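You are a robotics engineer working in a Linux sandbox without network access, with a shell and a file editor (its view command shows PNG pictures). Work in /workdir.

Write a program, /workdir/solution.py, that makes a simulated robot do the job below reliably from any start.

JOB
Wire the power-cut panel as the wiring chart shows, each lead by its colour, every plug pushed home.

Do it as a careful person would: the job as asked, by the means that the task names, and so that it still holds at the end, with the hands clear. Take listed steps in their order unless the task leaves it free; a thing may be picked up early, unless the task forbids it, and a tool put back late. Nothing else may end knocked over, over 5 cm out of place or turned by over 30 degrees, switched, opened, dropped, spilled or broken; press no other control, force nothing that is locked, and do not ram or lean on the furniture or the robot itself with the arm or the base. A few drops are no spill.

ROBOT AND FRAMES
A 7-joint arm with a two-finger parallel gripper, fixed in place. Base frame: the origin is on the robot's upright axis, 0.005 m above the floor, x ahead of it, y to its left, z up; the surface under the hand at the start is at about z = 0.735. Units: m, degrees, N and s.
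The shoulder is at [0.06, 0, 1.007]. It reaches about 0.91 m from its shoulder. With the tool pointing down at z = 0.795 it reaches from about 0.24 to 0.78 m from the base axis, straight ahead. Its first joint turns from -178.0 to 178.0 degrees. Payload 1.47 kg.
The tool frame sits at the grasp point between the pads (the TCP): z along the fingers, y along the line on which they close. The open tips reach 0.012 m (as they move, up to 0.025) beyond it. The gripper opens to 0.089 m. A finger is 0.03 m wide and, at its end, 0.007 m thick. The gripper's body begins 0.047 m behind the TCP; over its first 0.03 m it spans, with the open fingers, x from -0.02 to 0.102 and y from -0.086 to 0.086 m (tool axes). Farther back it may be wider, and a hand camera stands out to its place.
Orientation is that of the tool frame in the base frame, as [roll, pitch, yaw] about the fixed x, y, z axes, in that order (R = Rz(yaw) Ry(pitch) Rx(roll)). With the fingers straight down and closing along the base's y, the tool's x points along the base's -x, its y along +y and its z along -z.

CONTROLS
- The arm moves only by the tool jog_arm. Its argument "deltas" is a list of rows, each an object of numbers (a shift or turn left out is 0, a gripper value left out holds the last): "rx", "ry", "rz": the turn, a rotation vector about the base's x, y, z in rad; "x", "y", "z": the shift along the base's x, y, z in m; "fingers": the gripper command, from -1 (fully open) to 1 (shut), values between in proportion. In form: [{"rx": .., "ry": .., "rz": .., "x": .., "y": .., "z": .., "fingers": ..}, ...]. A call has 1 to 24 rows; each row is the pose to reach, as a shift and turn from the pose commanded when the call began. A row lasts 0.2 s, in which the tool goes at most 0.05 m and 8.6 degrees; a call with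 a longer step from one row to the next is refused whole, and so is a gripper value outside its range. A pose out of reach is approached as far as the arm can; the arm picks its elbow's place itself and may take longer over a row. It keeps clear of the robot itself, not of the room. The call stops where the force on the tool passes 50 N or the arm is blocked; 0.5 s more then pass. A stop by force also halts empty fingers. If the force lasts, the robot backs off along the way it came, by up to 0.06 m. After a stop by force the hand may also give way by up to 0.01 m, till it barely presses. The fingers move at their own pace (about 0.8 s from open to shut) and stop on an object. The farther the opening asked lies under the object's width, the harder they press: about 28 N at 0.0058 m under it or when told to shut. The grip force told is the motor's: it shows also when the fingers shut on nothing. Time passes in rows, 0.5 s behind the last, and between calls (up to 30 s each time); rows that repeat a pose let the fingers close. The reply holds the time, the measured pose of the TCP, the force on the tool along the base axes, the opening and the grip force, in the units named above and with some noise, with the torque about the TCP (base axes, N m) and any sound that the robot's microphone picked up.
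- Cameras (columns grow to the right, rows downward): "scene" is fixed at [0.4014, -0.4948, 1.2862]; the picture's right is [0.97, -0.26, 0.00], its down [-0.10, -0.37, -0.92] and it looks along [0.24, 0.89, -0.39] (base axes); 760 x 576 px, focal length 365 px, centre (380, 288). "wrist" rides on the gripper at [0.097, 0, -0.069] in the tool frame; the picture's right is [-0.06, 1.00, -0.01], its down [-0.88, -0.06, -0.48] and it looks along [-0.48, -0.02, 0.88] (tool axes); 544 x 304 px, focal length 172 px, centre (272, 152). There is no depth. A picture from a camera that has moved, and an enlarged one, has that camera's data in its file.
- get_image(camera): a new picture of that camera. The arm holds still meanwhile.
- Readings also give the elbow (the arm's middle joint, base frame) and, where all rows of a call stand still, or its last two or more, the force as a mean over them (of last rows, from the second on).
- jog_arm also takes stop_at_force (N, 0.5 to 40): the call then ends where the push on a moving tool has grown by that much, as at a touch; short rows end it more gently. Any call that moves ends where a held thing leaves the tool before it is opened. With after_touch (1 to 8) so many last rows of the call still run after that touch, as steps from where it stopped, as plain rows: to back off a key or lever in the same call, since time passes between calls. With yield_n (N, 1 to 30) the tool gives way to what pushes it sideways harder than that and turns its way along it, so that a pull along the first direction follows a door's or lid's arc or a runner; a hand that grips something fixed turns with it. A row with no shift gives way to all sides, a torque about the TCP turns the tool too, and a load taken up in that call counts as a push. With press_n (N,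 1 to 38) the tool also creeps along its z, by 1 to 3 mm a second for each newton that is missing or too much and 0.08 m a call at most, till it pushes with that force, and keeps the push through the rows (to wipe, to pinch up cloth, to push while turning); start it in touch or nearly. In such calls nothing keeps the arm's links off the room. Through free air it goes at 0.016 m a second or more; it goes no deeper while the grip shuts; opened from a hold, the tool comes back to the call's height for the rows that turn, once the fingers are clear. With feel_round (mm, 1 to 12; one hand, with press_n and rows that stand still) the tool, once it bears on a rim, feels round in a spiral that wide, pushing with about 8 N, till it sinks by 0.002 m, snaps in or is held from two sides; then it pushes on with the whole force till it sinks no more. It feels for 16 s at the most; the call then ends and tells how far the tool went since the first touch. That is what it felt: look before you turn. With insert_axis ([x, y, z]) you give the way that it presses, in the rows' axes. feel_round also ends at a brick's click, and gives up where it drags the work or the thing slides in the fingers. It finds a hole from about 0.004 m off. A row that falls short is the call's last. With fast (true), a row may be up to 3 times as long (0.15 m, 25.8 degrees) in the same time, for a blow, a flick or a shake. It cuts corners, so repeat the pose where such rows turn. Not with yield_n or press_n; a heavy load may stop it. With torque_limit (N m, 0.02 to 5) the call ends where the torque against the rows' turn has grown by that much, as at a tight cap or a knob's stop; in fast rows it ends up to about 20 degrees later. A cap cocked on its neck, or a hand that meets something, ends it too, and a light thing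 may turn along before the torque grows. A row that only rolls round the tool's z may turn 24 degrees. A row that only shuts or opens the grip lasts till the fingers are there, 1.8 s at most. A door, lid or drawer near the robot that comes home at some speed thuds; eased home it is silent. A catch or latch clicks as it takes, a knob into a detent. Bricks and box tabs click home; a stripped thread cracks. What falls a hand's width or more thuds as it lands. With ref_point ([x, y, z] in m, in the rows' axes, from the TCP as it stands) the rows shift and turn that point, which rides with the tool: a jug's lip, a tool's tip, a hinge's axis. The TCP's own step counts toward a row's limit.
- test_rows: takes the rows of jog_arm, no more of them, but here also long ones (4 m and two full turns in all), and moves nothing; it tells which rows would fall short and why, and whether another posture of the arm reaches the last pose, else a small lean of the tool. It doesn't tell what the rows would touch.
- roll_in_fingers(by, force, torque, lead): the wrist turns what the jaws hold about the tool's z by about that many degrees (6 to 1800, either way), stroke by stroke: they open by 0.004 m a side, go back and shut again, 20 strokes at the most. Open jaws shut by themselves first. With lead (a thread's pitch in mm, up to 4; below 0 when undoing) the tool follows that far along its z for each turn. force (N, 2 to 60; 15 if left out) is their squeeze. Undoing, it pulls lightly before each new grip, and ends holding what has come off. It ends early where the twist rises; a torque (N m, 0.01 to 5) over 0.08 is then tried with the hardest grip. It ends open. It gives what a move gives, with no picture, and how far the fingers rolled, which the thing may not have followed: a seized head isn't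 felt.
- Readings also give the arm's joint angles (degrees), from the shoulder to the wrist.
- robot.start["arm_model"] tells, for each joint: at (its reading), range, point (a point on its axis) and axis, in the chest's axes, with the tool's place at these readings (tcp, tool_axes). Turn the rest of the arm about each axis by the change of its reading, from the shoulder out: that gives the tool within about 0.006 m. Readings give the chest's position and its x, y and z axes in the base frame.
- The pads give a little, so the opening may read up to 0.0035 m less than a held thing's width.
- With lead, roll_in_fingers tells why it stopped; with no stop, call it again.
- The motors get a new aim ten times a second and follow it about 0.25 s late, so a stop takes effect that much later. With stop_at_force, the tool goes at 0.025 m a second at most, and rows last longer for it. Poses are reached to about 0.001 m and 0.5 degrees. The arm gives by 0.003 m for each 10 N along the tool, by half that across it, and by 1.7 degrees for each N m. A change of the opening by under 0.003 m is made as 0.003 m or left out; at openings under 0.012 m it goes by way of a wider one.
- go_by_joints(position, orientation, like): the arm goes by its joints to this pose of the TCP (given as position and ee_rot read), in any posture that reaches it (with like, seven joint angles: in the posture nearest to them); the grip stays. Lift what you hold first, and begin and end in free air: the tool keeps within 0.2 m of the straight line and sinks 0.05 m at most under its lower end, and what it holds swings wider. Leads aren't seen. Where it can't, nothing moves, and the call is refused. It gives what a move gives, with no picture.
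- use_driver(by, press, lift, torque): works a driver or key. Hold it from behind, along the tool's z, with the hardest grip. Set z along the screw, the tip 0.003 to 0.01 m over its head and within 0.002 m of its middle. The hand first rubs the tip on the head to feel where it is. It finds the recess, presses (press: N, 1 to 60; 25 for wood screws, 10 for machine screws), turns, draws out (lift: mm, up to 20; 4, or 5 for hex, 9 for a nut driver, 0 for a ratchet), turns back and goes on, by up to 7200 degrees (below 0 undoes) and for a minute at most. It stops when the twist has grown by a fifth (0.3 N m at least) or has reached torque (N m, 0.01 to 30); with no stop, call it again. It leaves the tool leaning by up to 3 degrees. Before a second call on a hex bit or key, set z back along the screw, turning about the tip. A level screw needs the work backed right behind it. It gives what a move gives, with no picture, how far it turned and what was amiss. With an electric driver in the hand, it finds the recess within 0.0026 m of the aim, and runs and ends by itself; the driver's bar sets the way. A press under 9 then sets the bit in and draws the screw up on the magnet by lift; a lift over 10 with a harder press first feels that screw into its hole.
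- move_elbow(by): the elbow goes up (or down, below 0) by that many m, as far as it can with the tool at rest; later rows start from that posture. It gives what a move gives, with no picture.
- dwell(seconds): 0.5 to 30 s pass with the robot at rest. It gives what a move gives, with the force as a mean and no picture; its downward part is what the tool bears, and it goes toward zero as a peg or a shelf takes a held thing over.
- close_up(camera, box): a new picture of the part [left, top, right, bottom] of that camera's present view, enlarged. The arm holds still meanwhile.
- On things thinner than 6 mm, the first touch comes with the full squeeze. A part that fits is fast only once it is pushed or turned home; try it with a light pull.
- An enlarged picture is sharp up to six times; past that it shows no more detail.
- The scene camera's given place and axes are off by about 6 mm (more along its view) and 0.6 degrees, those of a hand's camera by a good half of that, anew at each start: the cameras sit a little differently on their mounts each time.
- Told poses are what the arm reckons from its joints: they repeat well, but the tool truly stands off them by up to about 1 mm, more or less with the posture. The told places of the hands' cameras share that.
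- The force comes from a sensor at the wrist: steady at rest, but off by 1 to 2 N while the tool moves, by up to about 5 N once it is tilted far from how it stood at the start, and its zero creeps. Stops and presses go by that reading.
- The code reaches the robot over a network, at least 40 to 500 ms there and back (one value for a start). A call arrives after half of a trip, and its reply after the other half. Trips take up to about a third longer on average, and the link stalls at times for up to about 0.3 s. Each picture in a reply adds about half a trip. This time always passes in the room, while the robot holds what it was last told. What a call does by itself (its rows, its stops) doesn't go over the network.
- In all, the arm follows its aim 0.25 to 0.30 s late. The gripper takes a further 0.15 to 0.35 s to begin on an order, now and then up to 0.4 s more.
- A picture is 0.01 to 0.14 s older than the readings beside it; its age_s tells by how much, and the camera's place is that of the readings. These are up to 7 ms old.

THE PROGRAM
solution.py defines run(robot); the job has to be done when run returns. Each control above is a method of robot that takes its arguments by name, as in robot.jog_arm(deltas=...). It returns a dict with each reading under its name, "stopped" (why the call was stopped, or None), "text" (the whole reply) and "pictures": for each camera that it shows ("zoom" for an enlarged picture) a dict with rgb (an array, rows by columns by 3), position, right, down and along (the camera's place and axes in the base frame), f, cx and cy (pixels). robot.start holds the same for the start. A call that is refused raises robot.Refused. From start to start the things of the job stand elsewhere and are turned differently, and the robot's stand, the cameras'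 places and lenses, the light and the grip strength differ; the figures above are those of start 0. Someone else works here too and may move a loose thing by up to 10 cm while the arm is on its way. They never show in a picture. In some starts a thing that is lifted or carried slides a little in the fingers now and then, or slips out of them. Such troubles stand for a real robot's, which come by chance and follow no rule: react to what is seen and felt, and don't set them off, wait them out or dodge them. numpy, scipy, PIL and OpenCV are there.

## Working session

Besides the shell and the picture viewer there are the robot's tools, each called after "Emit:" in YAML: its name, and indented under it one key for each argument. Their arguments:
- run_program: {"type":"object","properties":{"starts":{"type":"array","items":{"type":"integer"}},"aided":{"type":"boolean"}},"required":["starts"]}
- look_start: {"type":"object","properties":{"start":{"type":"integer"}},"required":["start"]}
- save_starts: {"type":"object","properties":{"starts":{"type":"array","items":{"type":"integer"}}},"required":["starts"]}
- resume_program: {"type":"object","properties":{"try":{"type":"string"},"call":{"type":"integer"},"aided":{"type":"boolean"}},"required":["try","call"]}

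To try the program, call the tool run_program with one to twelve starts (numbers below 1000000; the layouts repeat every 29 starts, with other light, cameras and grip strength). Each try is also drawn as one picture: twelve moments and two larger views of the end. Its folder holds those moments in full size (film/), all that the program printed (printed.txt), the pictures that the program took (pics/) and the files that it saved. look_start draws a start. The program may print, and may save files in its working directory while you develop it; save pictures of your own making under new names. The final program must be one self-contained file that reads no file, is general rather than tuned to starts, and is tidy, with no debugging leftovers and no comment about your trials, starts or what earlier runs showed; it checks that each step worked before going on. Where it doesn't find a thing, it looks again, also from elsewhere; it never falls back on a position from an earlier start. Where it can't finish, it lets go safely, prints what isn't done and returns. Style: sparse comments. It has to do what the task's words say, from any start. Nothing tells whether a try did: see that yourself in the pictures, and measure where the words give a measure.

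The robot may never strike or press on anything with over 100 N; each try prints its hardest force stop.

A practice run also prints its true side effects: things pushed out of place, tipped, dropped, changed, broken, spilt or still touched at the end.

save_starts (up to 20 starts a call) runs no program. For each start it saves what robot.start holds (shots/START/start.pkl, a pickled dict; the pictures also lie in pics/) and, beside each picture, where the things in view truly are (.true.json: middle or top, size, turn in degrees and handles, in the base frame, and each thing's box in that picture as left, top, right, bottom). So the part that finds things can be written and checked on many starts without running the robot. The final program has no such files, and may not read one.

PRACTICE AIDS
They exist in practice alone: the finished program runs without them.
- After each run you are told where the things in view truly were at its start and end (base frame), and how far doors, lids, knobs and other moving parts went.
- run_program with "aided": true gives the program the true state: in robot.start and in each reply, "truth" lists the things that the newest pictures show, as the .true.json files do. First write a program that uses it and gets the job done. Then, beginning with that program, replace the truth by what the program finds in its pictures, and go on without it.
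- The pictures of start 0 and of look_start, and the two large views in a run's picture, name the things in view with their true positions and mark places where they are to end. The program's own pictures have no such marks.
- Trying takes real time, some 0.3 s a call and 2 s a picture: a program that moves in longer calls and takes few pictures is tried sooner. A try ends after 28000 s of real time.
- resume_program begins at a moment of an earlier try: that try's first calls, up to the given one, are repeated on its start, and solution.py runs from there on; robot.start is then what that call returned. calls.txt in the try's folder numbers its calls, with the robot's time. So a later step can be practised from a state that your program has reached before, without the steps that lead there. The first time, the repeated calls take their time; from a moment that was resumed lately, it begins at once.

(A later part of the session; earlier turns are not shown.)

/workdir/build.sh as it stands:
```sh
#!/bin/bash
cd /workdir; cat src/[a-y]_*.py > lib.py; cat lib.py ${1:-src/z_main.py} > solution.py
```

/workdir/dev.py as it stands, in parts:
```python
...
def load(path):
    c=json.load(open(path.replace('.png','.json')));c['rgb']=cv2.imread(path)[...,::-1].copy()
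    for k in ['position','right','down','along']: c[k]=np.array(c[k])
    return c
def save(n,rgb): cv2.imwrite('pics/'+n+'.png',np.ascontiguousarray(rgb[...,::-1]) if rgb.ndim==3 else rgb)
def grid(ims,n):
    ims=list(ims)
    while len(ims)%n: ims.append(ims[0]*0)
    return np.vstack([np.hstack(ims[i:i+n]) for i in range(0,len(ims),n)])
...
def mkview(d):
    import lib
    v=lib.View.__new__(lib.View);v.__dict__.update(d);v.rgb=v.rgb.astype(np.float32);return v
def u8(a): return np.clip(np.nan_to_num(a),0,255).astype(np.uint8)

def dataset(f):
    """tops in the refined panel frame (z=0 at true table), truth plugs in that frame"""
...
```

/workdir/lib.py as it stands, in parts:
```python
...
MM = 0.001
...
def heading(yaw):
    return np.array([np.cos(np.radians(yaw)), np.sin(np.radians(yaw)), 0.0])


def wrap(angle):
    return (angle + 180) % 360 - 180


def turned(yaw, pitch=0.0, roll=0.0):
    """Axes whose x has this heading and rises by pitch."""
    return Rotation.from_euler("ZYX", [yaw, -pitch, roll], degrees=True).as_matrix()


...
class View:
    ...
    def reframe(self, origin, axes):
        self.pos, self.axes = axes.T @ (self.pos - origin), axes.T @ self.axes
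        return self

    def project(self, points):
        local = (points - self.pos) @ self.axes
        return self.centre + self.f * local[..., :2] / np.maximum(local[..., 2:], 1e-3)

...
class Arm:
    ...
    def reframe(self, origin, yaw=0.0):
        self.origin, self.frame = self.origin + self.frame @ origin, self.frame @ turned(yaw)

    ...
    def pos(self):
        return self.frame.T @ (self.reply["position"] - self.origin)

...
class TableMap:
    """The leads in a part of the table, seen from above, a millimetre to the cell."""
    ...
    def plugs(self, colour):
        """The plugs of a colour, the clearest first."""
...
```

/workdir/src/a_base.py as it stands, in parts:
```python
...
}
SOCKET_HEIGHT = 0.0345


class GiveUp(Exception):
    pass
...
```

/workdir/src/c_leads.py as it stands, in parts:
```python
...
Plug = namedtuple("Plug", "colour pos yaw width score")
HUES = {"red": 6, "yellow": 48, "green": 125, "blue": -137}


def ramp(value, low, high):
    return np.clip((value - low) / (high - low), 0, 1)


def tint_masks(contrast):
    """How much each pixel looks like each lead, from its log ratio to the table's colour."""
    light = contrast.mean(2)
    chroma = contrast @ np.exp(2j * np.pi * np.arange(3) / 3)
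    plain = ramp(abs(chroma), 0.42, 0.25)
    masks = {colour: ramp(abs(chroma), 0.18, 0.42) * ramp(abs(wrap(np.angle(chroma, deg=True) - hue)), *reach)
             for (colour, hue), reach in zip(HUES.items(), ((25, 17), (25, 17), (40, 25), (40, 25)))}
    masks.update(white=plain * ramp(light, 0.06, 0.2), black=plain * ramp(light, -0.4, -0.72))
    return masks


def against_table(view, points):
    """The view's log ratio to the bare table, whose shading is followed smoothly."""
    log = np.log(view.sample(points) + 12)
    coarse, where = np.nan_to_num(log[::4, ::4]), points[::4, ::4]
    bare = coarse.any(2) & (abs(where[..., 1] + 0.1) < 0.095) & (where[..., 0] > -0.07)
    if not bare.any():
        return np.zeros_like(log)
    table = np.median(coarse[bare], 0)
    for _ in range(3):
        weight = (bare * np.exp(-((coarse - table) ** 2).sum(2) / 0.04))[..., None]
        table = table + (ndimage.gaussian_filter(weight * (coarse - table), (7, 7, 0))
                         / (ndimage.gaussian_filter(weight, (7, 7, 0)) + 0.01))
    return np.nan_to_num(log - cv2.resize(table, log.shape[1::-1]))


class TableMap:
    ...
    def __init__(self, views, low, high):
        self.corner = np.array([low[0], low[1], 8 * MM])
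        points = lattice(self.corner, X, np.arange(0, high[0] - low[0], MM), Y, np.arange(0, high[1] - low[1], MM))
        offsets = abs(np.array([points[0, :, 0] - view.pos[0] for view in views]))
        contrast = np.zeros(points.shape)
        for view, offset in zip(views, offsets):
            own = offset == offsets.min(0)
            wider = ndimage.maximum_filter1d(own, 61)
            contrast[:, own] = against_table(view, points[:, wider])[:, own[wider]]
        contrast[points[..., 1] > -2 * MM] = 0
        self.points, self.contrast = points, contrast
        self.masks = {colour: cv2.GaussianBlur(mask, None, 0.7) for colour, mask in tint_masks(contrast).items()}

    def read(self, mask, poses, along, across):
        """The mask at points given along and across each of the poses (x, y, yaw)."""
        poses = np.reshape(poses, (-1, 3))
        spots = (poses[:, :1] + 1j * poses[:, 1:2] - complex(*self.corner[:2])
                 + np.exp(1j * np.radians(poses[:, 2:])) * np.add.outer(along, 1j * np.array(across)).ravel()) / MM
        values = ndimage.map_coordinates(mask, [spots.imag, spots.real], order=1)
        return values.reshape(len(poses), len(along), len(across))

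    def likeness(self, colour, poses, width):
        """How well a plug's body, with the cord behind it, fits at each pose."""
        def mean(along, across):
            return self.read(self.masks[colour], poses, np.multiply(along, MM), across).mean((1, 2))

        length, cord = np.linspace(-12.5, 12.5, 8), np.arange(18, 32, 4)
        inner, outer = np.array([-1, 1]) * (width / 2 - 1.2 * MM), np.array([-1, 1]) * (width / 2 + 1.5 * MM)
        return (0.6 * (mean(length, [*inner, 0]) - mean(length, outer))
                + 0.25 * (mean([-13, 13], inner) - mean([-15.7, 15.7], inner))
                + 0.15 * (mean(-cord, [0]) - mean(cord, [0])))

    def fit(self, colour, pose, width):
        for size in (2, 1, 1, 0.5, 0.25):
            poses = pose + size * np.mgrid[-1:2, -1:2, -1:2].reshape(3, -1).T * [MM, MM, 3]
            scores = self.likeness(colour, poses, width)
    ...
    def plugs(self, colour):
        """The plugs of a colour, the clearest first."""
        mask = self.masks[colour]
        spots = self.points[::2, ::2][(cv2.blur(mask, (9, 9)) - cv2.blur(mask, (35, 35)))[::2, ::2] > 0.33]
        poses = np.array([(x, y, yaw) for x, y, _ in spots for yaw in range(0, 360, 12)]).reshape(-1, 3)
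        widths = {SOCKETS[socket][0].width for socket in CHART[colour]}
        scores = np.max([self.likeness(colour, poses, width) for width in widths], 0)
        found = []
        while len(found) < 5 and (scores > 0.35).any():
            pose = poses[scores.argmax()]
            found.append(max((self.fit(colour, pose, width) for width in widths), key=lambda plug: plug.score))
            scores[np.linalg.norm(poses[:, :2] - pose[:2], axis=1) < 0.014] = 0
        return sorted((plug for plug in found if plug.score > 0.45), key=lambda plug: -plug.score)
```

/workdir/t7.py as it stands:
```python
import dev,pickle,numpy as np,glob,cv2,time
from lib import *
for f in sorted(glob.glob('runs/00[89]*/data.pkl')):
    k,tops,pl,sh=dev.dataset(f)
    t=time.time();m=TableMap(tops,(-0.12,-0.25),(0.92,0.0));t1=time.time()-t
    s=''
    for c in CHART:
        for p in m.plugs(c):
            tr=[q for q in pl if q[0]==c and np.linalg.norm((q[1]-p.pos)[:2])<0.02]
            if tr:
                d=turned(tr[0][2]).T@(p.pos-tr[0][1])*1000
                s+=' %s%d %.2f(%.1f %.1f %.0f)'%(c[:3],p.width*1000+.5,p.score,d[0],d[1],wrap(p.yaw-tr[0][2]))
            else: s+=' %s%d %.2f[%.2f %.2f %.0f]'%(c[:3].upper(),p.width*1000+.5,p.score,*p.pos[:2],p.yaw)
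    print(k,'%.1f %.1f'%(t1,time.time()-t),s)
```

```bash
cd /workdir && python - <<'EOF'
s=open('src/c_leads.py').read()
s=s.replace('''HUES = {"red": 6, "yellow": 48, "green": 125, "blue": -137}
''','''# Hue, the hue's leeway, and strength of each colour against the table.
TINTS = {"red": (6, 25, 0.9), "yellow": (48, 25, 0.8), "green": (125, 40, 0.55), "blue": (-137, 40, 0.55)}
''')
s=s.replace('''    masks = {colour: ramp(abs(chroma), 0.18, 0.42) * ramp(abs(wrap(np.angle(chroma, deg=True) - hue)), *reach)
             for (colour, hue), reach in zip(HUES.items(), ((25, 17), (25, 17), (40, 25), (40, 25)))}
    masks.update(white=plain * ramp(light, 0.06, 0.2), black=plain * ramp(light, -0.4, -0.72))
''','''    masks = {"white": plain * ramp(light, 0.05, 0.25), "black": plain * ramp(light, -0.35, -0.95)}
    for colour, (hue, leeway, strength) in TINTS.items():
        off = abs(wrap(np.angle(chroma, deg=True) - hue))
        masks[colour] = ramp(abs(chroma), 0.18, strength) * ramp(off, leeway, 0.65 * leeway)
''')
a=s.index('    def likeness');b=s.index('    def fit')
s=s[:a]+'''    def likeness(self, colour, poses, width):
        """How well a plug's body, with the cord behind it, fits at each pose."""
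        def mean(along, across):
            return self.read(self.masks[colour], poses, np.multiply(along, MM), np.multiply(across, MM)).mean((1, 2))

        length, cord = np.linspace(-12, 12, 7), np.arange(18, 32, 4)
        inner, outer = width / 2 / MM - 1.5, width / 2 / MM + 1.5
        corners = [-inner, inner]
        signs = [mean(length, [inner]) - mean(length, [outer]), mean(length, [-inner]) - mean(length, [-outer]),
                 mean([12.5], corners) - mean([16], corners), mean([-12.5], corners) - mean([-16], corners),
                 mean(-cord, [0]) - mean(cord, [0]), mean(length, [-2, 2])]
        return np.prod(np.maximum(signs, 0.02), 0) ** (1 / len(signs))

'''+s[b:]
s=s.replace("(scores > 0.35).any()","(scores > 0.25).any()").replace("< 0.014] = 0","< 0.02] = 0").replace("plug.score > 0.45","plug.score > 0.3").replace("> 0.33]","> 0.25]")
open('src/c_leads.py','w').write(s)
EOF
./build.sh src/z_collect.py; python t7.py
```

```text
11 0.1 0.7  red12 0.84(-0.1 0.7 1) red12 0.83(0.3 -0.1 1) red12 0.40(-16.3 -1.6 -164) red12 0.38(-15.2 -2.4 -163) RED12 0.38[0.91 -0.11 -90] bla12 0.86(0.4 0.9 1) bla12 0.60(1.2 -0.1 2) BLA12 0.46[0.38 -0.24 -83] BLA12 0.43[0.67 -0.23 265] BLA12 0.39[0.51 -0.24 -60] yel15 0.84(0.9 0.8 -1) yel15 0.82(0.8 -0.9 -1) yel15 0.39(-15.1 -1.5 -160) yel15 0.38(-16.0 2.4 159) blu15 0.89(-0.3 -0.1 0) blu15 0.87(1.2 -0.7 -1) blu15 0.43(-14.9 2.4 160) blu15 0.43(-14.1 -2.6 -161) whi17 0.94(-0.5 -0.4 -1) whi12 0.91(1.4 -0.1 -1) WHI17 0.46[-0.09 -0.02 65] WHI12 0.43[-0.09 -0.06 -50] WHI12 0.42[-0.09 -0.09 50] GRE12 0.40[0.46 -0.03 203]
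2 0.1 0.5  red12 0.77(0.2 0.6 1) red12 0.68(0.4 -1.3 -1) red12 0.36(-15.7 2.6 166) red12 0.34(-18.4 -2.6 -165) bla12 0.77(-0.9 -0.4 -0) bla12 0.71(1.3 0.0 -1) BLA12 0.55[0.67 -0.24 -73] bla12 0.38(-17.3 1.4 163) BLA12 0.37[0.51 -0.22 123] yel15 0.82(-0.7 -0.4 0) yel15 0.75(-0.0 -0.1 -2) yel15 0.38(-16.7 2.2 159) blu15 0.87(-0.6 1.1 -1) blu15 0.81(-0.3 -0.2 0) whi12 0.85(-0.6 1.0 1) whi17 0.80(-0.6 0.0 -0) whi17 0.46(-16.6 -2.9 -161) whi12 0.44(-17.3 3.5 163) WHI12 0.42[-0.10 -0.02 5] GRE12 0.43[0.44 -0.07 187]
3 0.1 0.6  red12 0.78(-1.5 -1.3 1) red12 0.76(0.3 0.3 -2) red12 0.42(-17.9 -3.3 -163) red12 0.36(-16.9 -1.4 -167) bla12 0.79(0.9 0.5 -0) bla12 0.72(0.9 -0.2 0) BLA12 0.51[-0.05 -0.24 237] BLA12 0.47[0.59 -0.21 118] BLA12 0.47[0.40 -0.21 70] yel15 0.79(0.8 0.0 -4) yel15 0.77(-0.2 -0.9 2) yel15 0.41(-14.4 -1.4 -163) yel15 0.37(-16.0 1.4 159) blu15 0.83(-2.2 -1.5 1) blu15 0.80(1.1 -1.0 -2) whi17 0.91(-2.3 0.2 -2) whi12 0.87(2.0 -1.8 0) whi12 0.44(-16.1 -3.7 -165) WHI17 0.40[0.56 -0.02 10] WHI17 0.37[-0.09 -0.02 44] GRE12 0.45[0.48 -0.08 208]
6 0.1 0.5  red12 0.78(-0.1 0.6 1) red12 0.71(0.5 -0.4 -0) RED12 0.52[0.91 -0.06 94] red12 0.36(-15.5 -2.5 -164) bla12 0.83(-0.8 -0.9 -0) BLA12 0.55[0.74 -0.24 16] BLA12 0.51[0.75 -0.22 103] BLA12 0.45[-0.02 -0.21 68] BLA12 0.45[0.80 -0.22 70] yel15 0.69(-0.5 -0.2 -1) yel15 0.67(1.2 0.5 -0) blu15 0.85(0.3 -0.1 1) blu15 0.80(-0.5 -0.2 -1) blu15 0.43(-15.1 2.3 163) whi12 0.83(0.7 0.2 -3) whi17 0.81(-0.7 0.3 -1) whi12 0.40(-19.0 3.0 164) GRE12 0.48[0.44 -0.09 206]
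7 0.1 0.6  red12 0.84(-0.3 -0.2 -1) red12 0.83(-0.3 -0.6 -0) red12 0.41(-16.9 2.2 164) bla12 0.66(0.2 0.2 0) bla12 0.54(0.2 0.3 -1) BLA12 0.48[0.40 -0.20 121] BLA12 0.45[0.59 -0.20 124] BLA12 0.45[0.01 -0.21 63] yel15 0.77(-0.8 -0.1 0) yel15 0.76(-0.6 -0.4 -1) yel15 0.37(-16.6 2.4 156) yel15 0.37(-15.5 2.5 158) blu15 0.90(-1.1 -0.3 -3) blu15 0.83(0.4 -0.1 1) whi17 0.88(-0.7 0.2 0) whi12 0.78(0.4 -0.6 -3) WHI17 0.36[0.58 -0.08 -12] WHI12 0.32[0.26 -0.20 6] WHI12 0.31[0.68 -0.13 182] GRE12 0.44[0.42 -0.04 196]
0 0.1 0.5  red12 0.83(0.9 0.7 -1) red12 0.81(-0.3 -1.2 1) RED12 0.58[0.91 -0.14 257] RED12 0.44[0.91 -0.08 84] RED12 0.35[0.91 -0.12 110] bla12 0.67(1.0 -0.1 -1) bla12 0.48(0.6 -1.0 -4) BLA12 0.47[0.41 -0.24 -58] BLA12 0.44[0.40 -0.21 22] BLA12 0.41[0.75 -0.23 62] yel15 0.83(0.4 0.8 -0) yel15 0.80(-0.5 -0.8 -1) yel15 0.39(-14.5 3.7 160) yel15 0.39(-18.2 -3.1 -163) blu15 0.89(-0.5 -0.6 0) blu15 0.80(0.0 1.3 -1) blu15 0.42(-16.6 1.9 161) whi12 0.85(0.5 1.1 1) whi17 0.80(-1.0 -0.9 -1) whi12 0.40(-19.3 -1.3 -164) WHI17 0.36[0.47 -0.10 0] WHI12 0.32[0.54 -0.08 18] GRE12 0.54[0.47 -0.01 164]
1 0.1 0.5  red12 0.75(-0.2 0.6 -1) red12 0.63(-0.9 0.2 -2) RED12 0.44[0.91 -0.12 253] RED12 0.41[0.90 -0.09 137] RED12 0.40[0.91 -0.06 53] bla12 0.84(-1.2 -0.6 -0) bla12 0.81(1.4 0.6 -0) BLA12 0.53[0.77 -0.22 75] BLA12 0.50[0.57 -0.24 161] BLA12 0.50[0.57 -0.22 74] yel15 0.75(1.0 1.6 -3) yel15 0.67(-1.1 -1.3 -4) yel15 0.34(-17.3 -0.7 -165) blu15 0.84(0.3 1.2 1) blu15 0.56(-1.8 0.4 -1) blu15 0.40(-14.9 3.7 161) whi17 0.92(-0.1 0.7 -1) whi12 0.87(-0.7 -0.3 -1) whi12 0.41(-17.9 2.3 164) WHI17 0.36[0.52 -0.09 55] WHI12 0.33[0.90 -0.11 232] GRE12 0.44[0.47 -0.09 236]
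10 0.1 0.6  red12 0.79(0.3 0.3 0) red12 0.78(-1.3 -0.6 0) red12 0.38(-15.1 2.7 164) red12 0.36(-18.2 1.7 164) bla12 0.75(-0.7 -1.8 0) bla12 0.54(-3.0 3.0 2) BLA12 0.44[0.08 -0.24 262] BLA12 0.42[0.73 -0.23 62] BLA12 0.41[0.78 -0.23 253] yel15 0.78(-0.0 0.6 -0) yel15 0.74(-0.3 -0.9 -3) YEL15 0.39[0.26 -0.09 188] yel15 0.39(-16.7 3.4 159) blu15 0.88(-0.4 -0.2 1) blu15 0.79(-0.9 0.5 -1) whi17 0.93(0.1 -0.2 -1) whi12 0.90(0.6 1.4 0) whi17 0.46(-14.4 -2.9 -161) whi12 0.41(-17.4 -0.6 -165) WHI12 0.39[-0.09 -0.02 38] GRE12 0.68[0.46 -0.04 158] GRE12 0.31[0.47 -0.05 -38]
13 0.1 0.6  red12 0.86(1.8 1.2 -1) red12 0.82(-0.4 -1.1 1) RED12 0.53[0.91 -0.02 96] red12 0.42(-16.1 -3.3 -163) red12 0.37(-19.1 -1.1 -164) bla12 0.75(1.9 -0.3 -1) BLA12 0.51[0.26 -0.24 -57] BLA12 0.51[0.45 -0.24 -58] bla12 0.50(0.7 -0.8 -3) BLA12 0.49[0.75 -0.20 64] yel15 0.81(1.0 -1.2 -1) yel15 0.78(0.4 0.6 -2) yel15 0.39(-15.3 -3.8 -162) yel15 0.38(-15.4 3.8 158) blu15 0.88(0.7 0.8 -0) blu15 0.88(0.5 -1.3 0) blu15 0.43(-16.3 -4.1 -158) whi12 0.85(1.2 -2.4 -94) whi17 0.82(-2.6 0.1 -1) WHI17 0.42[0.58 -0.08 27] GRE12 0.57[0.45 -0.08 180]
8 0.1 0.6  red12 0.80(-1.4 -0.2 -1) red12 0.78(0.3 0.3 -1) RED12 0.54[0.91 -0.07 74] RED12 0.46[0.90 -0.14 -86] red12 0.39(-19.4 -2.0 -166) bla12 0.56(-0.1 -0.4 -2) bla12 0.51(0.1 -0.7 1) BLA12 0.47[0.79 -0.22 124] BLA12 0.44[0.67 -0.22 132] BLA12 0.43[0.58 -0.24 -85] yel15 0.72(-1.5 -0.8 -2) yel15 0.71(-0.4 -0.5 -1) blu15 0.87(-1.4 0.2 -0) blu15 0.87(-0.8 -0.2 1) blu15 0.44(-15.8 -3.2 -158) blu15 0.41(-18.0 -2.5 -160) whi12 0.89(0.7 -0.4 0) whi17 0.83(-0.8 0.2 -1) whi12 0.46(-16.8 -2.7 -166) WHI12 0.35[0.65 -0.04 -2] WHI12 0.32[-0.09 -0.02 88] GRE12 0.36[0.44 -0.04 230]
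```

```bash
cd /workdir && cat > t8.py <<'EOF'
import dev,pickle,numpy as np,glob,cv2,time
from lib import *
ims=[]
for f in sorted(glob.glob('runs/00[89]*/data.pkl')):
    k,tops,pl,sh=dev.dataset(f)
    m=TableMap(tops,(-0.12,-0.25),(0.92,0.0))
    p=m.plugs('green')[0]
    r=np.array([m.read(m.contrast[...,i],[*p.pos[:2],p.yaw],np.arange(-9,9)*MM,np.arange(-3,4)*MM).mean() for i in range(3)])
    ch=r@np.exp(2j*np.pi*np.arange(3)/3);print(k,r.mean(),abs(ch),np.angle(ch,deg=True))
    for q in pl:
        if q[0]=='black':
            a=[*q[1][:2],q[2]],np.arange(-40,40,.5)*MM,np.arange(-20,20,.5)*MM
            im=np.dstack([m.read(m.contrast[...,i],*a)[0].T for i in range(3)])
            ims.append(np.vstack([dev.u8(np.exp(im)*160),dev.u8(m.read(m.masks['black'],*a)[0].T[...,None]*[255,255,255])]))
dev.save('m1',dev.grid(ims,7))
EOF
python t8.py
```

```text
11 -0.4332728938387949 0.3577245535677372 129.0043236018572
2 -0.34172928084236115 0.3967370631098093 124.79969022380592
3 -0.3461064302720654 0.4123823346563336 130.67561988577788
6 -0.4197590452034358 0.43232362105928956 124.50898165317277
7 -0.5962126150473742 0.3868668287205378 128.0433629973845
0 -0.7763303674948396 0.4274054355557157 118.17260002210686
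1 -0.3039387541550615 0.410216837759838 130.16132177469856
10 -0.28511669549330726 0.49449867387801755 123.68438200178113
13 -0.36417275131064125 0.40235482194248867 126.21850309586884
8 -0.4803614685315994 0.3648350669015787 122.6031006373281
```

View /workdir/pics/m1.png

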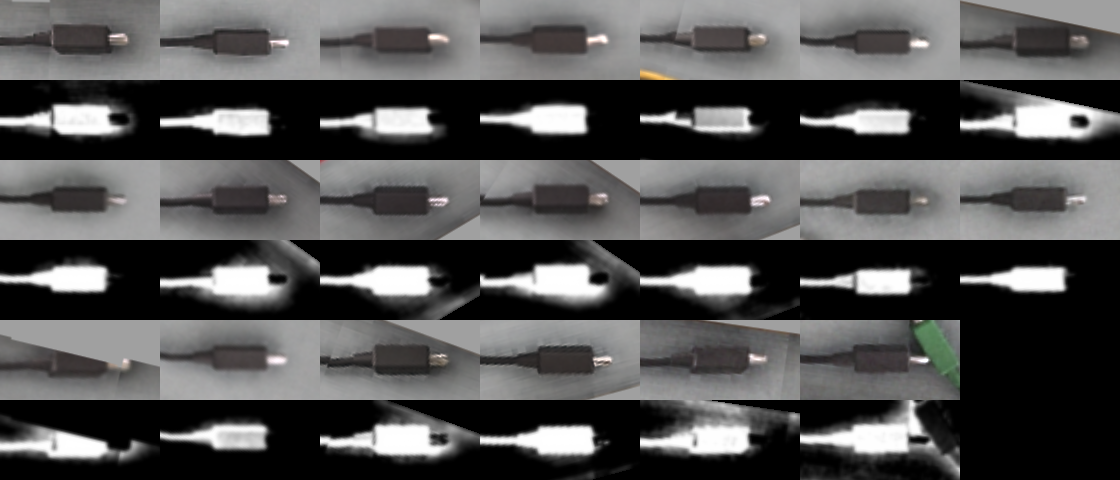

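```bash
cd /workdir && cat > t9.py <<'EOF'
import dev,pickle,numpy as np,glob,cv2,time
from lib import *
ims=[]
for f in sorted(glob.glob('runs/00[89]*/data.pkl'))[:4]:
    d=pickle.load(open(f,'rb'));u,s=pickle.load(open('sock.pkl','rb'))[f]
    o=u[0]-0.034*Z;yaw=np.degrees(np.arctan2(u[1,1],u[1,0]))
    v=dev.mkview(d['chart']).reframe(o,turned(yaw));im=dev.u8(v.rgb).copy()
    print(v.pos, turned(yaw).T@(d['frame'].T@(np.array([0.06,0,1.007])-d['origin'])-o))
    for z in (0.015,0.1,0.15):
        for a in range(0,360,30):
            p=v.project(np.array([0.755,0.05,z])+0.035*heading(a));cv2.circle(im,tuple(int(x) for x in p),1,(255,0,255),-1)
    ims.append(im)
dev.save('m1',dev.grid(ims,2))
EOF
python t9.py; ls runs/006_start0/film
```

```text
[-0.015  -0.1184  0.5471] [ 0.2494 -0.5416  0.2584]
[ 0.7259 -0.9646  0.5504] [ 0.2449 -0.5325  0.2715]
[ 0.6825 -0.7484  0.5522] [ 0.1863 -0.584   0.2597]
[-0.1137 -0.27    0.5496] [ 0.3126 -0.5255  0.259 ]
00_0s.png
01_18s.png
02_41s.png
03_58s.png
04_81s.png
05_98s.png
06_124s.png
07_146s.png
08_183s.png
09_216s.png
10_268s.png
11_312s.png
```

View /workdir/pics/m1.png

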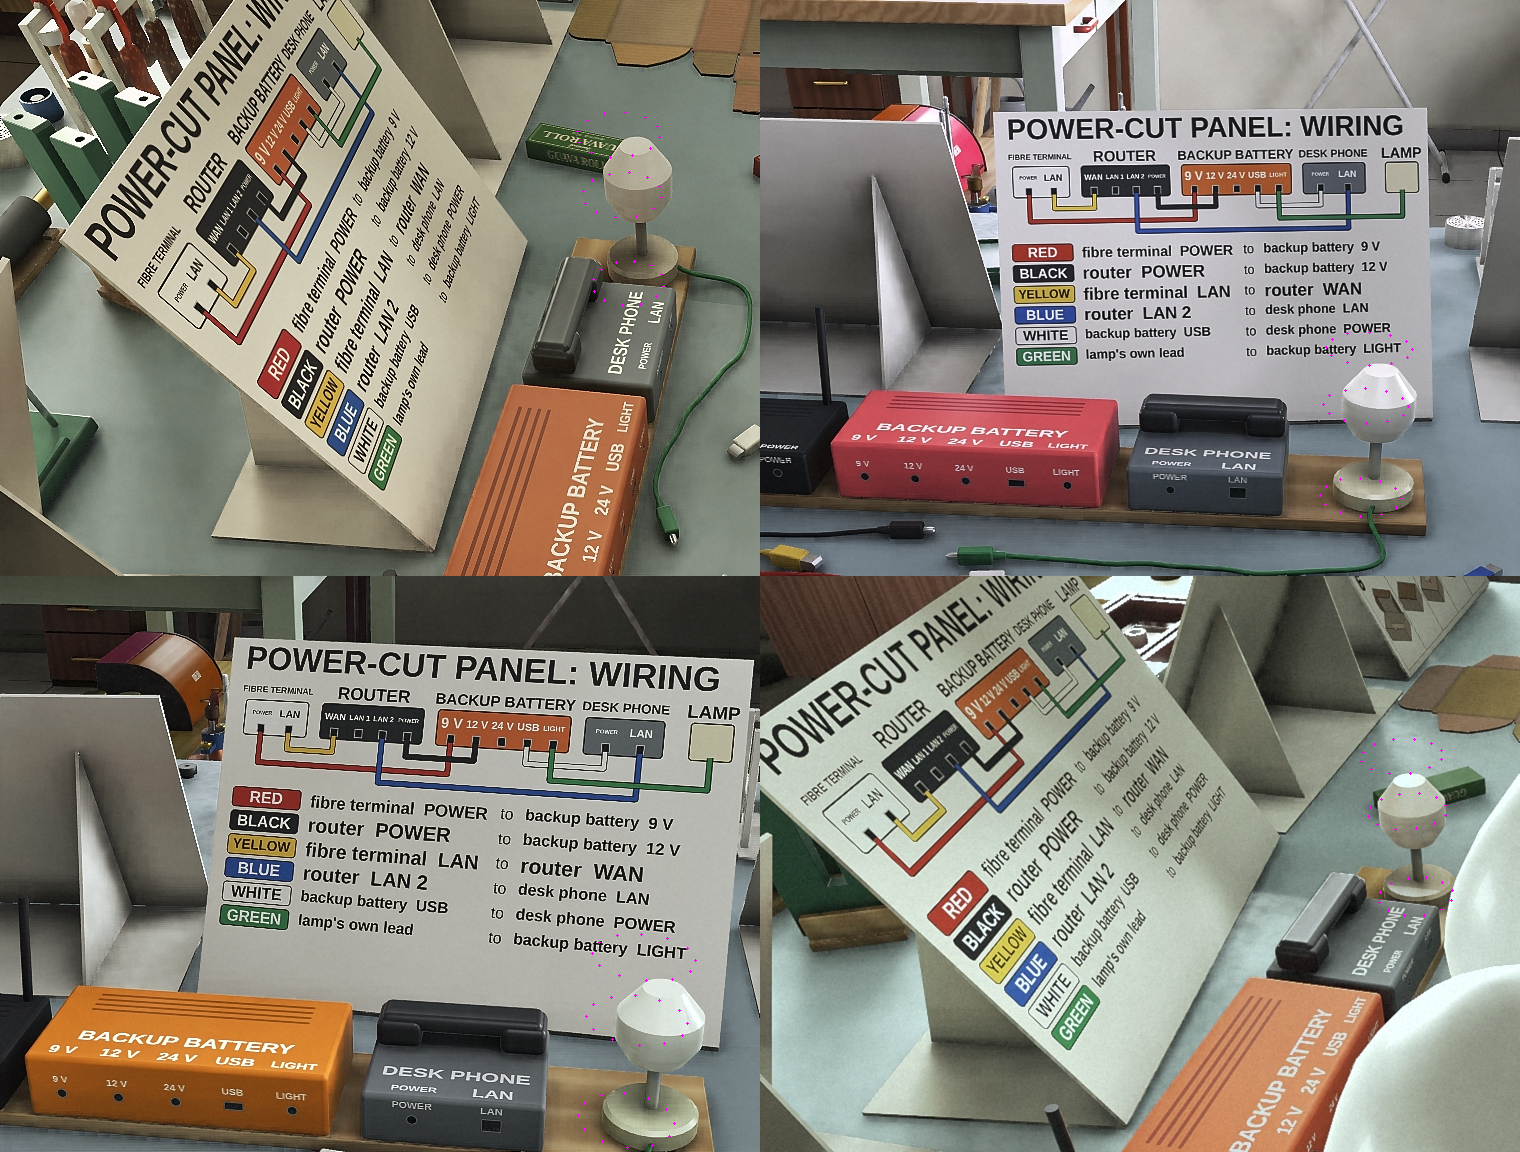

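```bash
cd /workdir && python - <<'EOF'
s=open('src/c_leads.py').read()
a=s.index('# Hue, the hue');b=s.index('def against_table')
s=s[:a]+'''# Hue of each colour against the table, and its leeway.
HUES = {"red": (6, 25), "yellow": (48, 25), "green": (125, 40), "blue": (-137, 40)}


def ramp(value, low, high):
    return np.clip((value - low) / (high - low), 0, 1)


def colour_masks(contrast, trusted):
    """How much each pixel looks like each lead; the trusted pixels tell how strong the colours come out."""
    def scaled(amount, least, onset):
        full = max(least, np.sort(amount[trusted])[-150:].min(initial=9))
        return ramp(amount, onset * full, full)

    light = contrast.mean(2)
    chroma = contrast @ np.exp(2j * np.pi * np.arange(3) / 3)
    plain = ramp(abs(chroma), 0.32, 0.22)
    masks = {"white": scaled(plain * np.minimum(light, 0.28), 0.14, 0.25), "black": scaled(-plain * light, 0.75, 0.55)}
    for colour, (hue, leeway) in HUES.items():
        off = abs(wrap(np.angle(chroma, deg=True) - hue))
        masks[colour] = scaled(abs(chroma) * ramp(off, leeway, 0.65 * leeway), 0.3 if colour == "green" else 0.5, 0.3)
    return masks


'''+s[b:]
s=s.replace('''        self.masks = {colour: cv2.GaussianBlur(mask, None, 0.7) for colour, mask in tint_masks(contrast).items()}
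''','''        self.bare = cv2.blur(ramp(np.linalg.norm(contrast, axis=2), 0.5, 0.25), (41, 41))
        self.masks = {colour: cv2.GaussianBlur(mask, None, 0.7)
                      for colour, mask in colour_masks(contrast, on_table(points)).items()}
''')
s=s.replace('''coarse.any(2) & (abs(where[..., 1] + 0.1) < 0.095) & (where[..., 0] > -0.07)''','''coarse.any(2) & on_table(where)''')
s=s.replace('''def colour_masks''','''def on_table(points, margin=0.0):
    return ((points[..., :2] > STRIP[0] + margin) & (points[..., :2] < STRIP[1] - margin)).all(-1)


def colour_masks''')
s=s.replace('''mean(length, [-2, 2])]''','''mean(length, [-2, 2]),
                 ramp(self.read(self.bare, poses, [0], [0])[:, 0, 0], 0, 0.3)]''')
open('src/c_leads.py','w').write(s)
s=open('src/a_base.py').read()
s=s.replace('''SOCKET_HEIGHT = 0.0345
''','''SOCKET_HEIGHT = 0.0345
# The strip of table before the panel.
STRIP = np.array([[-0.075, -0.2], [0.88, -0.004]])
''')
open('src/a_base.py','w').write(s)
EOF
./build.sh src/z_collect.py; sed -i 's/for p in m.plugs(c):/for p in m.plugs(c)[:len(CHART[c])+1]:/' t7.py; python t7.py | sed 's/([^)]*)//g'
```

```text
11 0.1 0.5  red12 0.75 red12 0.75 red12 0.39 bla12 0.51 BLA12 0.36[0.35 -0.22 126] BLA12 0.35[0.48 -0.21 146] yel15 0.78 yel15 0.78 yel15 0.39 blu15 0.80 blu15 0.71 blu15 0.45 whi17 0.94 whi12 0.92 WHI17 0.51[-0.09 -0.02 65] GRE12 0.72[0.46 -0.03 203] GRE12 0.41[0.47 -0.02 39]
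2 0.1 0.5  red12 0.69 red12 0.69 red12 0.37 bla12 0.68 bla12 0.61 BLA12 0.46[0.67 -0.24 -73] yel15 0.75 yel15 0.60 blu15 0.79 blu15 0.72 whi12 0.87 whi17 0.83 whi17 0.49 GRE12 0.77[0.44 -0.07 187] GRE12 0.39[0.46 -0.07 21]
3 0.1 0.6  red12 0.75 red12 0.61 red12 0.43 BLA12 0.56[0.58 -0.24 -86] BLA12 0.54[-0.05 -0.24 238] BLA12 0.53[0.39 -0.24 -88] yel15 0.78 yel15 0.71 yel15 0.42 blu15 0.72 blu15 0.65 BLU15 0.39[0.09 -0.17 32] whi17 0.90 whi12 0.88 whi12 0.50 GRE12 0.75[0.48 -0.08 208] GRE12 0.38[0.50 -0.08 13]
6 0.1 0.4  red12 0.72 red12 0.58 red12 0.40 bla12 0.55 bla12 0.54 BLA12 0.45[0.60 -0.22 73] yel15 0.72 yel15 0.68 blu15 0.76 blu15 0.60 blu15 0.44 whi12 0.84 whi17 0.79 whi17 0.45 GRE12 0.77[0.44 -0.09 206] GRE12 0.45[0.45 -0.08 40]
7 0.1 0.5  red12 0.73 red12 0.65 red12 0.40 bla12 0.58 bla12 0.52 BLA12 0.43[0.48 -0.22 165] yel15 0.69 yel15 0.67 yel15 0.41 blu15 0.83 blu15 0.79 blu15 0.50 whi17 0.88 whi12 0.78 WHI17 0.42[0.58 -0.08 -12] GRE12 0.68[0.42 -0.04 196] GRE12 0.38[0.44 -0.03 0]
0 0.1 0.4  red12 0.75 red12 0.72 RED12 0.41[0.91 -0.14 257] bla12 0.61 bla12 0.50 BLA12 0.37[0.37 -0.21 124] yel15 0.67 yel15 0.67 blu15 0.74 blu15 0.52 BLU15 0.38[0.20 -0.15 -12] whi12 0.88 whi17 0.81 whi12 0.46 GRE12 0.76[0.47 -0.01 165] GRE12 0.40[0.49 -0.01 -2]
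1 0.1 0.4  red12 0.71 red12 0.55 red12 0.41 bla12 0.56 BLA12 0.53[0.57 -0.22 76] bla12 0.47 yel15 0.72 yel15 0.71 yel15 0.39 blu15 0.75 blu15 0.49 whi17 0.93 whi12 0.88 whi12 0.46 GRE12 0.69[0.47 -0.09 236] GRE12 0.43[0.48 -0.07 71]
10 0.1 0.5  red12 0.67 red12 0.66 red12 0.39 bla12 0.55 bla12 0.49 BLA12 0.38[0.58 -0.23 78] yel15 0.69 yel15 0.61 yel15 0.37 blu15 0.70 blu15 0.50 whi17 0.93 whi12 0.91 whi17 0.52 GRE12 0.78[0.46 -0.04 158] GRE12 0.40[0.47 -0.05 -38]
13 0.1 0.5  red12 0.79 red12 0.73 RED12 0.47[0.91 -0.02 94] BLA12 0.46[0.64 -0.23 -59] BLA12 0.45[0.84 -0.23 -60] BLA12 0.44[0.26 -0.24 -57] yel15 0.75 yel15 0.68 yel15 0.36 blu15 0.70 blu15 0.64 blu15 0.38 whi12 0.85 whi17 0.80 whi17 0.45 GRE12 0.78[0.45 -0.08 180] GRE12 0.43[0.46 -0.08 -14]
8 0.1 0.5  red12 0.80 red12 0.74 RED12 0.54[0.91 -0.07 74] bla12 0.48 BLA12 0.41[0.07 -0.23 5] BLA12 0.39[0.67 -0.22 113] yel15 0.72 yel15 0.64 blu15 0.77 blu15 0.73 blu15 0.42 whi12 0.91 whi17 0.86 whi12 0.52 GRE12 0.68[0.44 -0.04 230]
```

```bash
cd /workdir && python - <<'EOF'
s=open('src/c_leads.py').read()
s=s.replace('''# Hue of each colour against the table, and its leeway.
HUES = {"red": (6, 25), "yellow": (48, 25), "green": (125, 40), "blue": (-137, 40)}
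''','''# Each colour against the table: its hue, the hue's leeway, and its strength.
TINTS = {"red": (6, 25, 0.8), "yellow": (48, 25, 0.75), "green": (125, 40, 0.35), "blue": (-137, 40, 0.5)}
''')
a=s.index('def colour_masks');b=s.index('def against_table')
s=s[:a]+'''def colour_masks(contrast):
    """How much each pixel looks like each lead: about 1 on it, 0 off it."""
    light = contrast.mean(2)
    chroma = contrast @ np.exp(2j * np.pi * np.arange(3) / 3)
    plain = ramp(abs(chroma), 0.32, 0.22)
    masks = {"white": plain * ramp(light, 0.05, 0.25), "black": plain * 2 * ramp(light, -0.4, -1.3)}
    for colour, (hue, leeway, strength) in TINTS.items():
        off = abs(wrap(np.angle(chroma, deg=True) - hue))
        masks[colour] = 1.5 * ramp(abs(chroma) / strength, 0.3, 1.35) * ramp(off, leeway, 0.65 * leeway)
    return masks


'''+s[b:]
s=s.replace('''        self.masks = {colour: cv2.GaussianBlur(mask, None, 0.7)
                      for colour, mask in colour_masks(contrast, on_table(points)).items()}
''','''        self.masks = {colour: cv2.GaussianBlur(mask, None, 0.7) for colour, mask in colour_masks(contrast).items()}
''')
a=s.index('        signs = [');b=s.index('    def fit')
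s=s[:a]+'''        body = mean(length, [-2, 2])
        steps = [mean(length, [inner]) - mean(length, [outer]), mean(length, [-inner]) - mean(length, [-outer]),
                 mean([12.5], corners) - mean([16], corners), mean([-12.5], corners) - mean([-16], corners),
                 np.minimum(mean(-cord, [0]) - mean(cord, [0]), body)]
        signs = [*(steps / np.maximum(body, 0.8)), ramp(self.read(self.bare, poses, [0], [0]).ravel(), 0.05, 0.3)]
        return np.prod(np.maximum(signs, 0.02), 0) ** 0.2

'''+s[b:]
open('src/c_leads.py','w').write(s)
EOF
./build.sh src/z_collect.py; python t7.py | sed 's/([^)]*)//g'
```

```text
11 0.1 1.0  red12 0.75 red12 0.72 red12 0.53 bla12 1.07 bla12 0.76 BLA12 0.73[0.37 -0.08 166] yel15 0.76 yel15 0.75 yel15 0.50 blu15 0.93 blu15 0.78 blu15 0.60 whi17 0.93 whi12 0.90 WHI12 0.39[-0.12 -0.17 253] GRE12 0.76[0.46 -0.03 203] GRE12 0.46[0.47 -0.02 40]
2 0.1 0.8  red12 0.73 red12 0.61 red12 0.50 bla12 0.88 bla12 0.88 bla12 0.59 yel15 0.69 yel15 0.53 yel15 0.51 blu15 0.78 blu15 0.74 blu15 0.54 whi12 0.82 whi17 0.75 whi17 0.49 GRE12 0.75[0.44 -0.07 188] GRE12 0.42[0.46 -0.07 22]
3 0.1 1.0  red12 0.83 red12 0.69 RED12 0.53[0.12 -0.11 12] bla12 1.14 bla12 0.96 bla12 0.70 yel15 0.73 yel15 0.71 yel15 0.55 blu15 0.80 blu15 0.78 blu15 0.54 whi17 0.87 whi12 0.84 whi12 0.47 GRE12 0.74[0.48 -0.08 208] GRE12 0.50[0.50 -0.08 12]
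6 0.1 0.8  red12 0.77 red12 0.67 RED12 0.55[0.91 -0.06 94] bla12 0.85 BLA12 0.66[0.08 -0.02 -32] BLA12 0.55[0.74 -0.24 18] yel15 0.72 yel15 0.68 blu15 0.82 blu15 0.75 blu15 0.61 whi12 0.80 whi17 0.79 whi17 0.44 GRE12 0.72[0.44 -0.09 206] GRE12 0.50[0.46 -0.08 8]
7 0.1 1.0  red12 0.80 red12 0.75 red12 0.57 bla12 0.67 BLA12 0.52[0.28 -0.21 51] bla12 0.50 yel15 0.63 yel15 0.63 yel15 0.50 blu15 0.79 blu15 0.77 blu15 0.61 whi17 0.86 whi12 0.76 WHI17 0.37[0.58 -0.08 -12] GRE12 0.74[0.42 -0.04 196] GRE12 0.47[0.44 -0.03 0]
0 0.1 0.9  red12 0.75 red12 0.71 RED12 0.55[0.91 -0.08 84] bla12 0.70 BLA12 0.60[0.08 -0.04 -12] bla12 0.51 yel15 0.71 yel15 0.68 yel15 0.54 blu15 0.83 blu15 0.80 blu15 0.59 whi12 0.83 whi17 0.78 whi12 0.44 GRE12 0.71[0.47 -0.01 165] GRE12 0.49[0.49 -0.01 -2]
1 0.1 0.8  red12 0.85 red12 0.66 RED12 0.55[0.91 -0.06 74] bla12 0.86 bla12 0.86 BLA12 0.66[0.34 -0.09 172] yel15 0.67 yel15 0.67 yel15 0.39 blu15 0.77 blu15 0.72 blu15 0.57 whi17 0.90 whi12 0.84 whi12 0.45 GRE12 0.64[0.47 -0.09 234] GRE12 0.52[0.48 -0.07 71]
10 0.1 0.9  red12 0.68 red12 0.68 red12 0.53 bla12 0.94 bla12 0.63 bla12 0.61 yel15 0.68 yel15 0.62 yel15 0.55 blu15 0.80 blu15 0.70 blu15 0.56 whi17 0.91 whi12 0.88 whi17 0.51 GRE12 0.72[0.46 -0.04 158] GRE12 0.49[0.47 -0.05 -40]
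13 0.1 1.0  red12 0.79 red12 0.75 red12 0.55 bla12 0.85 BLA12 0.69[0.09 -0.03 -38] bla12 0.61 yel15 0.82 yel15 0.72 yel15 0.51 blu15 0.93 blu15 0.79 blu15 0.65 whi12 0.83 whi17 0.79 whi17 0.46 GRE12 0.90[0.45 -0.08 180] GRE12 0.58[0.46 -0.08 -15]
8 0.1 0.9  red12 0.79 red12 0.76 red12 0.52 BLA12 0.65[0.21 -0.06 -24] bla12 0.65 BLA12 0.62[0.17 -0.03 143] yel15 0.69 yel15 0.57 yel15 0.35 blu15 0.82 blu15 0.78 blu15 0.62 whi12 0.88 whi17 0.80 whi12 0.49 GRE12 0.67[0.44 -0.04 230] GRE12 0.33[0.73 -0.05 234]
```

```bash
cd /workdir && python - <<'EOF'
s=open('src/c_leads.py').read()
a=s.index('def colour_masks');b=s.index('def against_table')
s=s[:a]+'''def colour_masks(contrast):
    """How much each pixel looks like each lead, from 0 to 1."""
    def scaled(amount, strength, low, high):
        return ramp(amount / np.maximum(strength, ndimage.maximum_filter(cv2.blur(amount, (7, 7)), 21)), low, high)

    light = contrast.mean(2)
    chroma = contrast @ np.exp(2j * np.pi * np.arange(3) / 3)
    plain = ramp(abs(chroma), 0.32, 0.22)
    masks = {"white": plain * ramp(light, 0.05, 0.22), "black": scaled(-plain * light, 0.8, 0.62, 0.88)}
    for colour, (hue, leeway, strength) in TINTS.items():
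        off = abs(wrap(np.angle(chroma, deg=True) - hue))
        masks[colour] = scaled(abs(chroma) * ramp(off, leeway, 0.65 * leeway), strength, 0.35, 0.8)
    return masks


'''+s[b:]
s=s.replace('"red": (6, 25, 0.8), "yellow": (48, 25, 0.75), "green": (125, 40, 0.35), "blue": (-137, 40, 0.5)','"red": (6, 25, 0.65), "yellow": (48, 25, 0.65), "green": (125, 40, 0.3), "blue": (-137, 40, 0.4)')
a=s.index('        body = mean(');b=s.index('    def fit')
s=s[:a]+'''        signs = [mean(length, [inner]) - mean(length, [outer]), mean(length, [-inner]) - mean(length, [-outer]),
                 mean([12.5], corners) - mean([16], corners), mean([-12.5], corners) - mean([-16], corners),
                 mean(-cord, [0]) - mean(cord, [0]), ramp(self.read(self.bare, poses, [0], [0]).ravel(), 0.05, 0.3)]
        return np.prod(np.maximum(signs, 0.01), 0) ** 0.2

'''+s[b:]
s=s.replace('(7, 7, 0)','(2.5, 9, 0)')
open('src/c_leads.py','w').write(s)
EOF
./build.sh src/z_collect.py; python t7.py | sed 's/([^)]*)//g'; python t8.py >/dev/null
```

```text
11 0.1 0.8  red12 0.84 red12 0.83 red12 0.31 bla12 0.87 bla12 0.74 BLA12 0.50[0.38 -0.24 -83] yel15 0.86 yel15 0.83 blu15 0.91 blu15 0.88 whi17 0.93 whi12 0.90 WHI12 0.35[-0.09 -0.02 52] GRE12 0.80[0.46 -0.03 202] GRE12 0.41[0.47 -0.02 39]
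2 0.1 0.7  red12 0.82 red12 0.70 red12 0.36 bla12 0.85 bla12 0.84 bla12 0.37 yel15 0.84 yel15 0.63 blu15 0.88 blu15 0.83 whi12 0.82 whi17 0.74 whi12 0.42 GRE12 0.83[0.44 -0.07 187] GRE12 0.37[0.46 -0.07 22]
3 0.1 0.8  red12 0.86 red12 0.81 red12 0.39 bla12 0.86 bla12 0.81 BLA12 0.54[0.39 -0.24 -88] yel15 0.82 yel15 0.82 blu15 0.84 blu15 0.83 blu15 0.37 whi17 0.90 whi12 0.84 whi12 0.39 GRE12 0.84[0.48 -0.08 208] GRE12 0.39[0.50 -0.08 11]
6 0.1 0.7  red12 0.82 red12 0.76 RED12 0.48[0.91 -0.06 94] bla12 0.79 bla12 0.52 BLA12 0.51[0.15 -0.21 178] yel15 0.79 yel15 0.76 blu15 0.86 blu15 0.82 blu15 0.36 whi17 0.84 whi12 0.80 WHI12 0.37[0.71 -0.10 132] GRE12 0.83[0.44 -0.09 206]
7 0.1 0.8  red12 0.86 red12 0.80 red12 0.38 bla12 0.78 bla12 0.78 BLA12 0.41[0.33 -0.20 50] yel15 0.77 yel15 0.77 blu15 0.86 blu15 0.83 whi17 0.86 whi12 0.80 WHI17 0.35[0.58 -0.08 -12] GRE12 0.85[0.42 -0.04 196] GRE12 0.36[0.45 -0.03 0]
0 0.1 0.7  red12 0.85 red12 0.81 RED12 0.42[0.91 -0.08 84] bla12 0.86 bla12 0.63 bla12 0.38 yel15 0.77 yel15 0.72 yel15 0.37 blu15 0.85 blu15 0.80 BLU15 0.37[0.20 -0.15 -14] whi12 0.83 whi17 0.82 WHI17 0.37[0.47 -0.10 0] GRE12 0.82[0.47 -0.01 165] GRE12 0.37[0.49 -0.01 -2]
1 0.1 0.7  red12 0.86 red12 0.77 RED12 0.48[0.91 -0.12 253] bla12 0.83 bla12 0.74 BLA12 0.50[0.77 -0.22 76] yel15 0.80 yel15 0.70 blu15 0.83 blu15 0.83 blu15 0.38 whi17 0.91 whi12 0.84 whi12 0.40 GRE12 0.71[0.47 -0.09 235]
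10 0.1 0.7  red12 0.74 red12 0.73 red12 0.35 bla12 0.83 bla12 0.59 BLA12 0.45[0.48 -0.24 -58] yel15 0.77 yel15 0.70 blu15 0.79 blu15 0.76 whi17 0.92 whi12 0.88 whi12 0.39 GRE12 0.79[0.46 -0.04 158] GRE12 0.35[0.47 -0.05 -39]
13 0.1 0.8  red12 0.85 red12 0.83 red12 0.39 bla12 0.85 bla12 0.63 BLA12 0.50[0.26 -0.24 -56] yel15 0.83 yel15 0.80 yel15 0.38 blu15 0.91 blu15 0.86 blu15 0.40 whi12 0.85 whi17 0.83 WHI17 0.36[-0.11 -0.11 90] GRE12 0.89[0.45 -0.08 180]
8 0.1 0.8  red12 0.84 red12 0.84 RED12 0.38[0.89 -0.14 262] bla12 0.76 bla12 0.55 BLA12 0.43[0.58 -0.24 -85] yel15 0.76 yel15 0.67 yel15 0.34 blu15 0.87 blu15 0.85 blu15 0.41 whi12 0.88 whi17 0.80 whi12 0.42 GRE12 0.81[0.44 -0.04 230]
```

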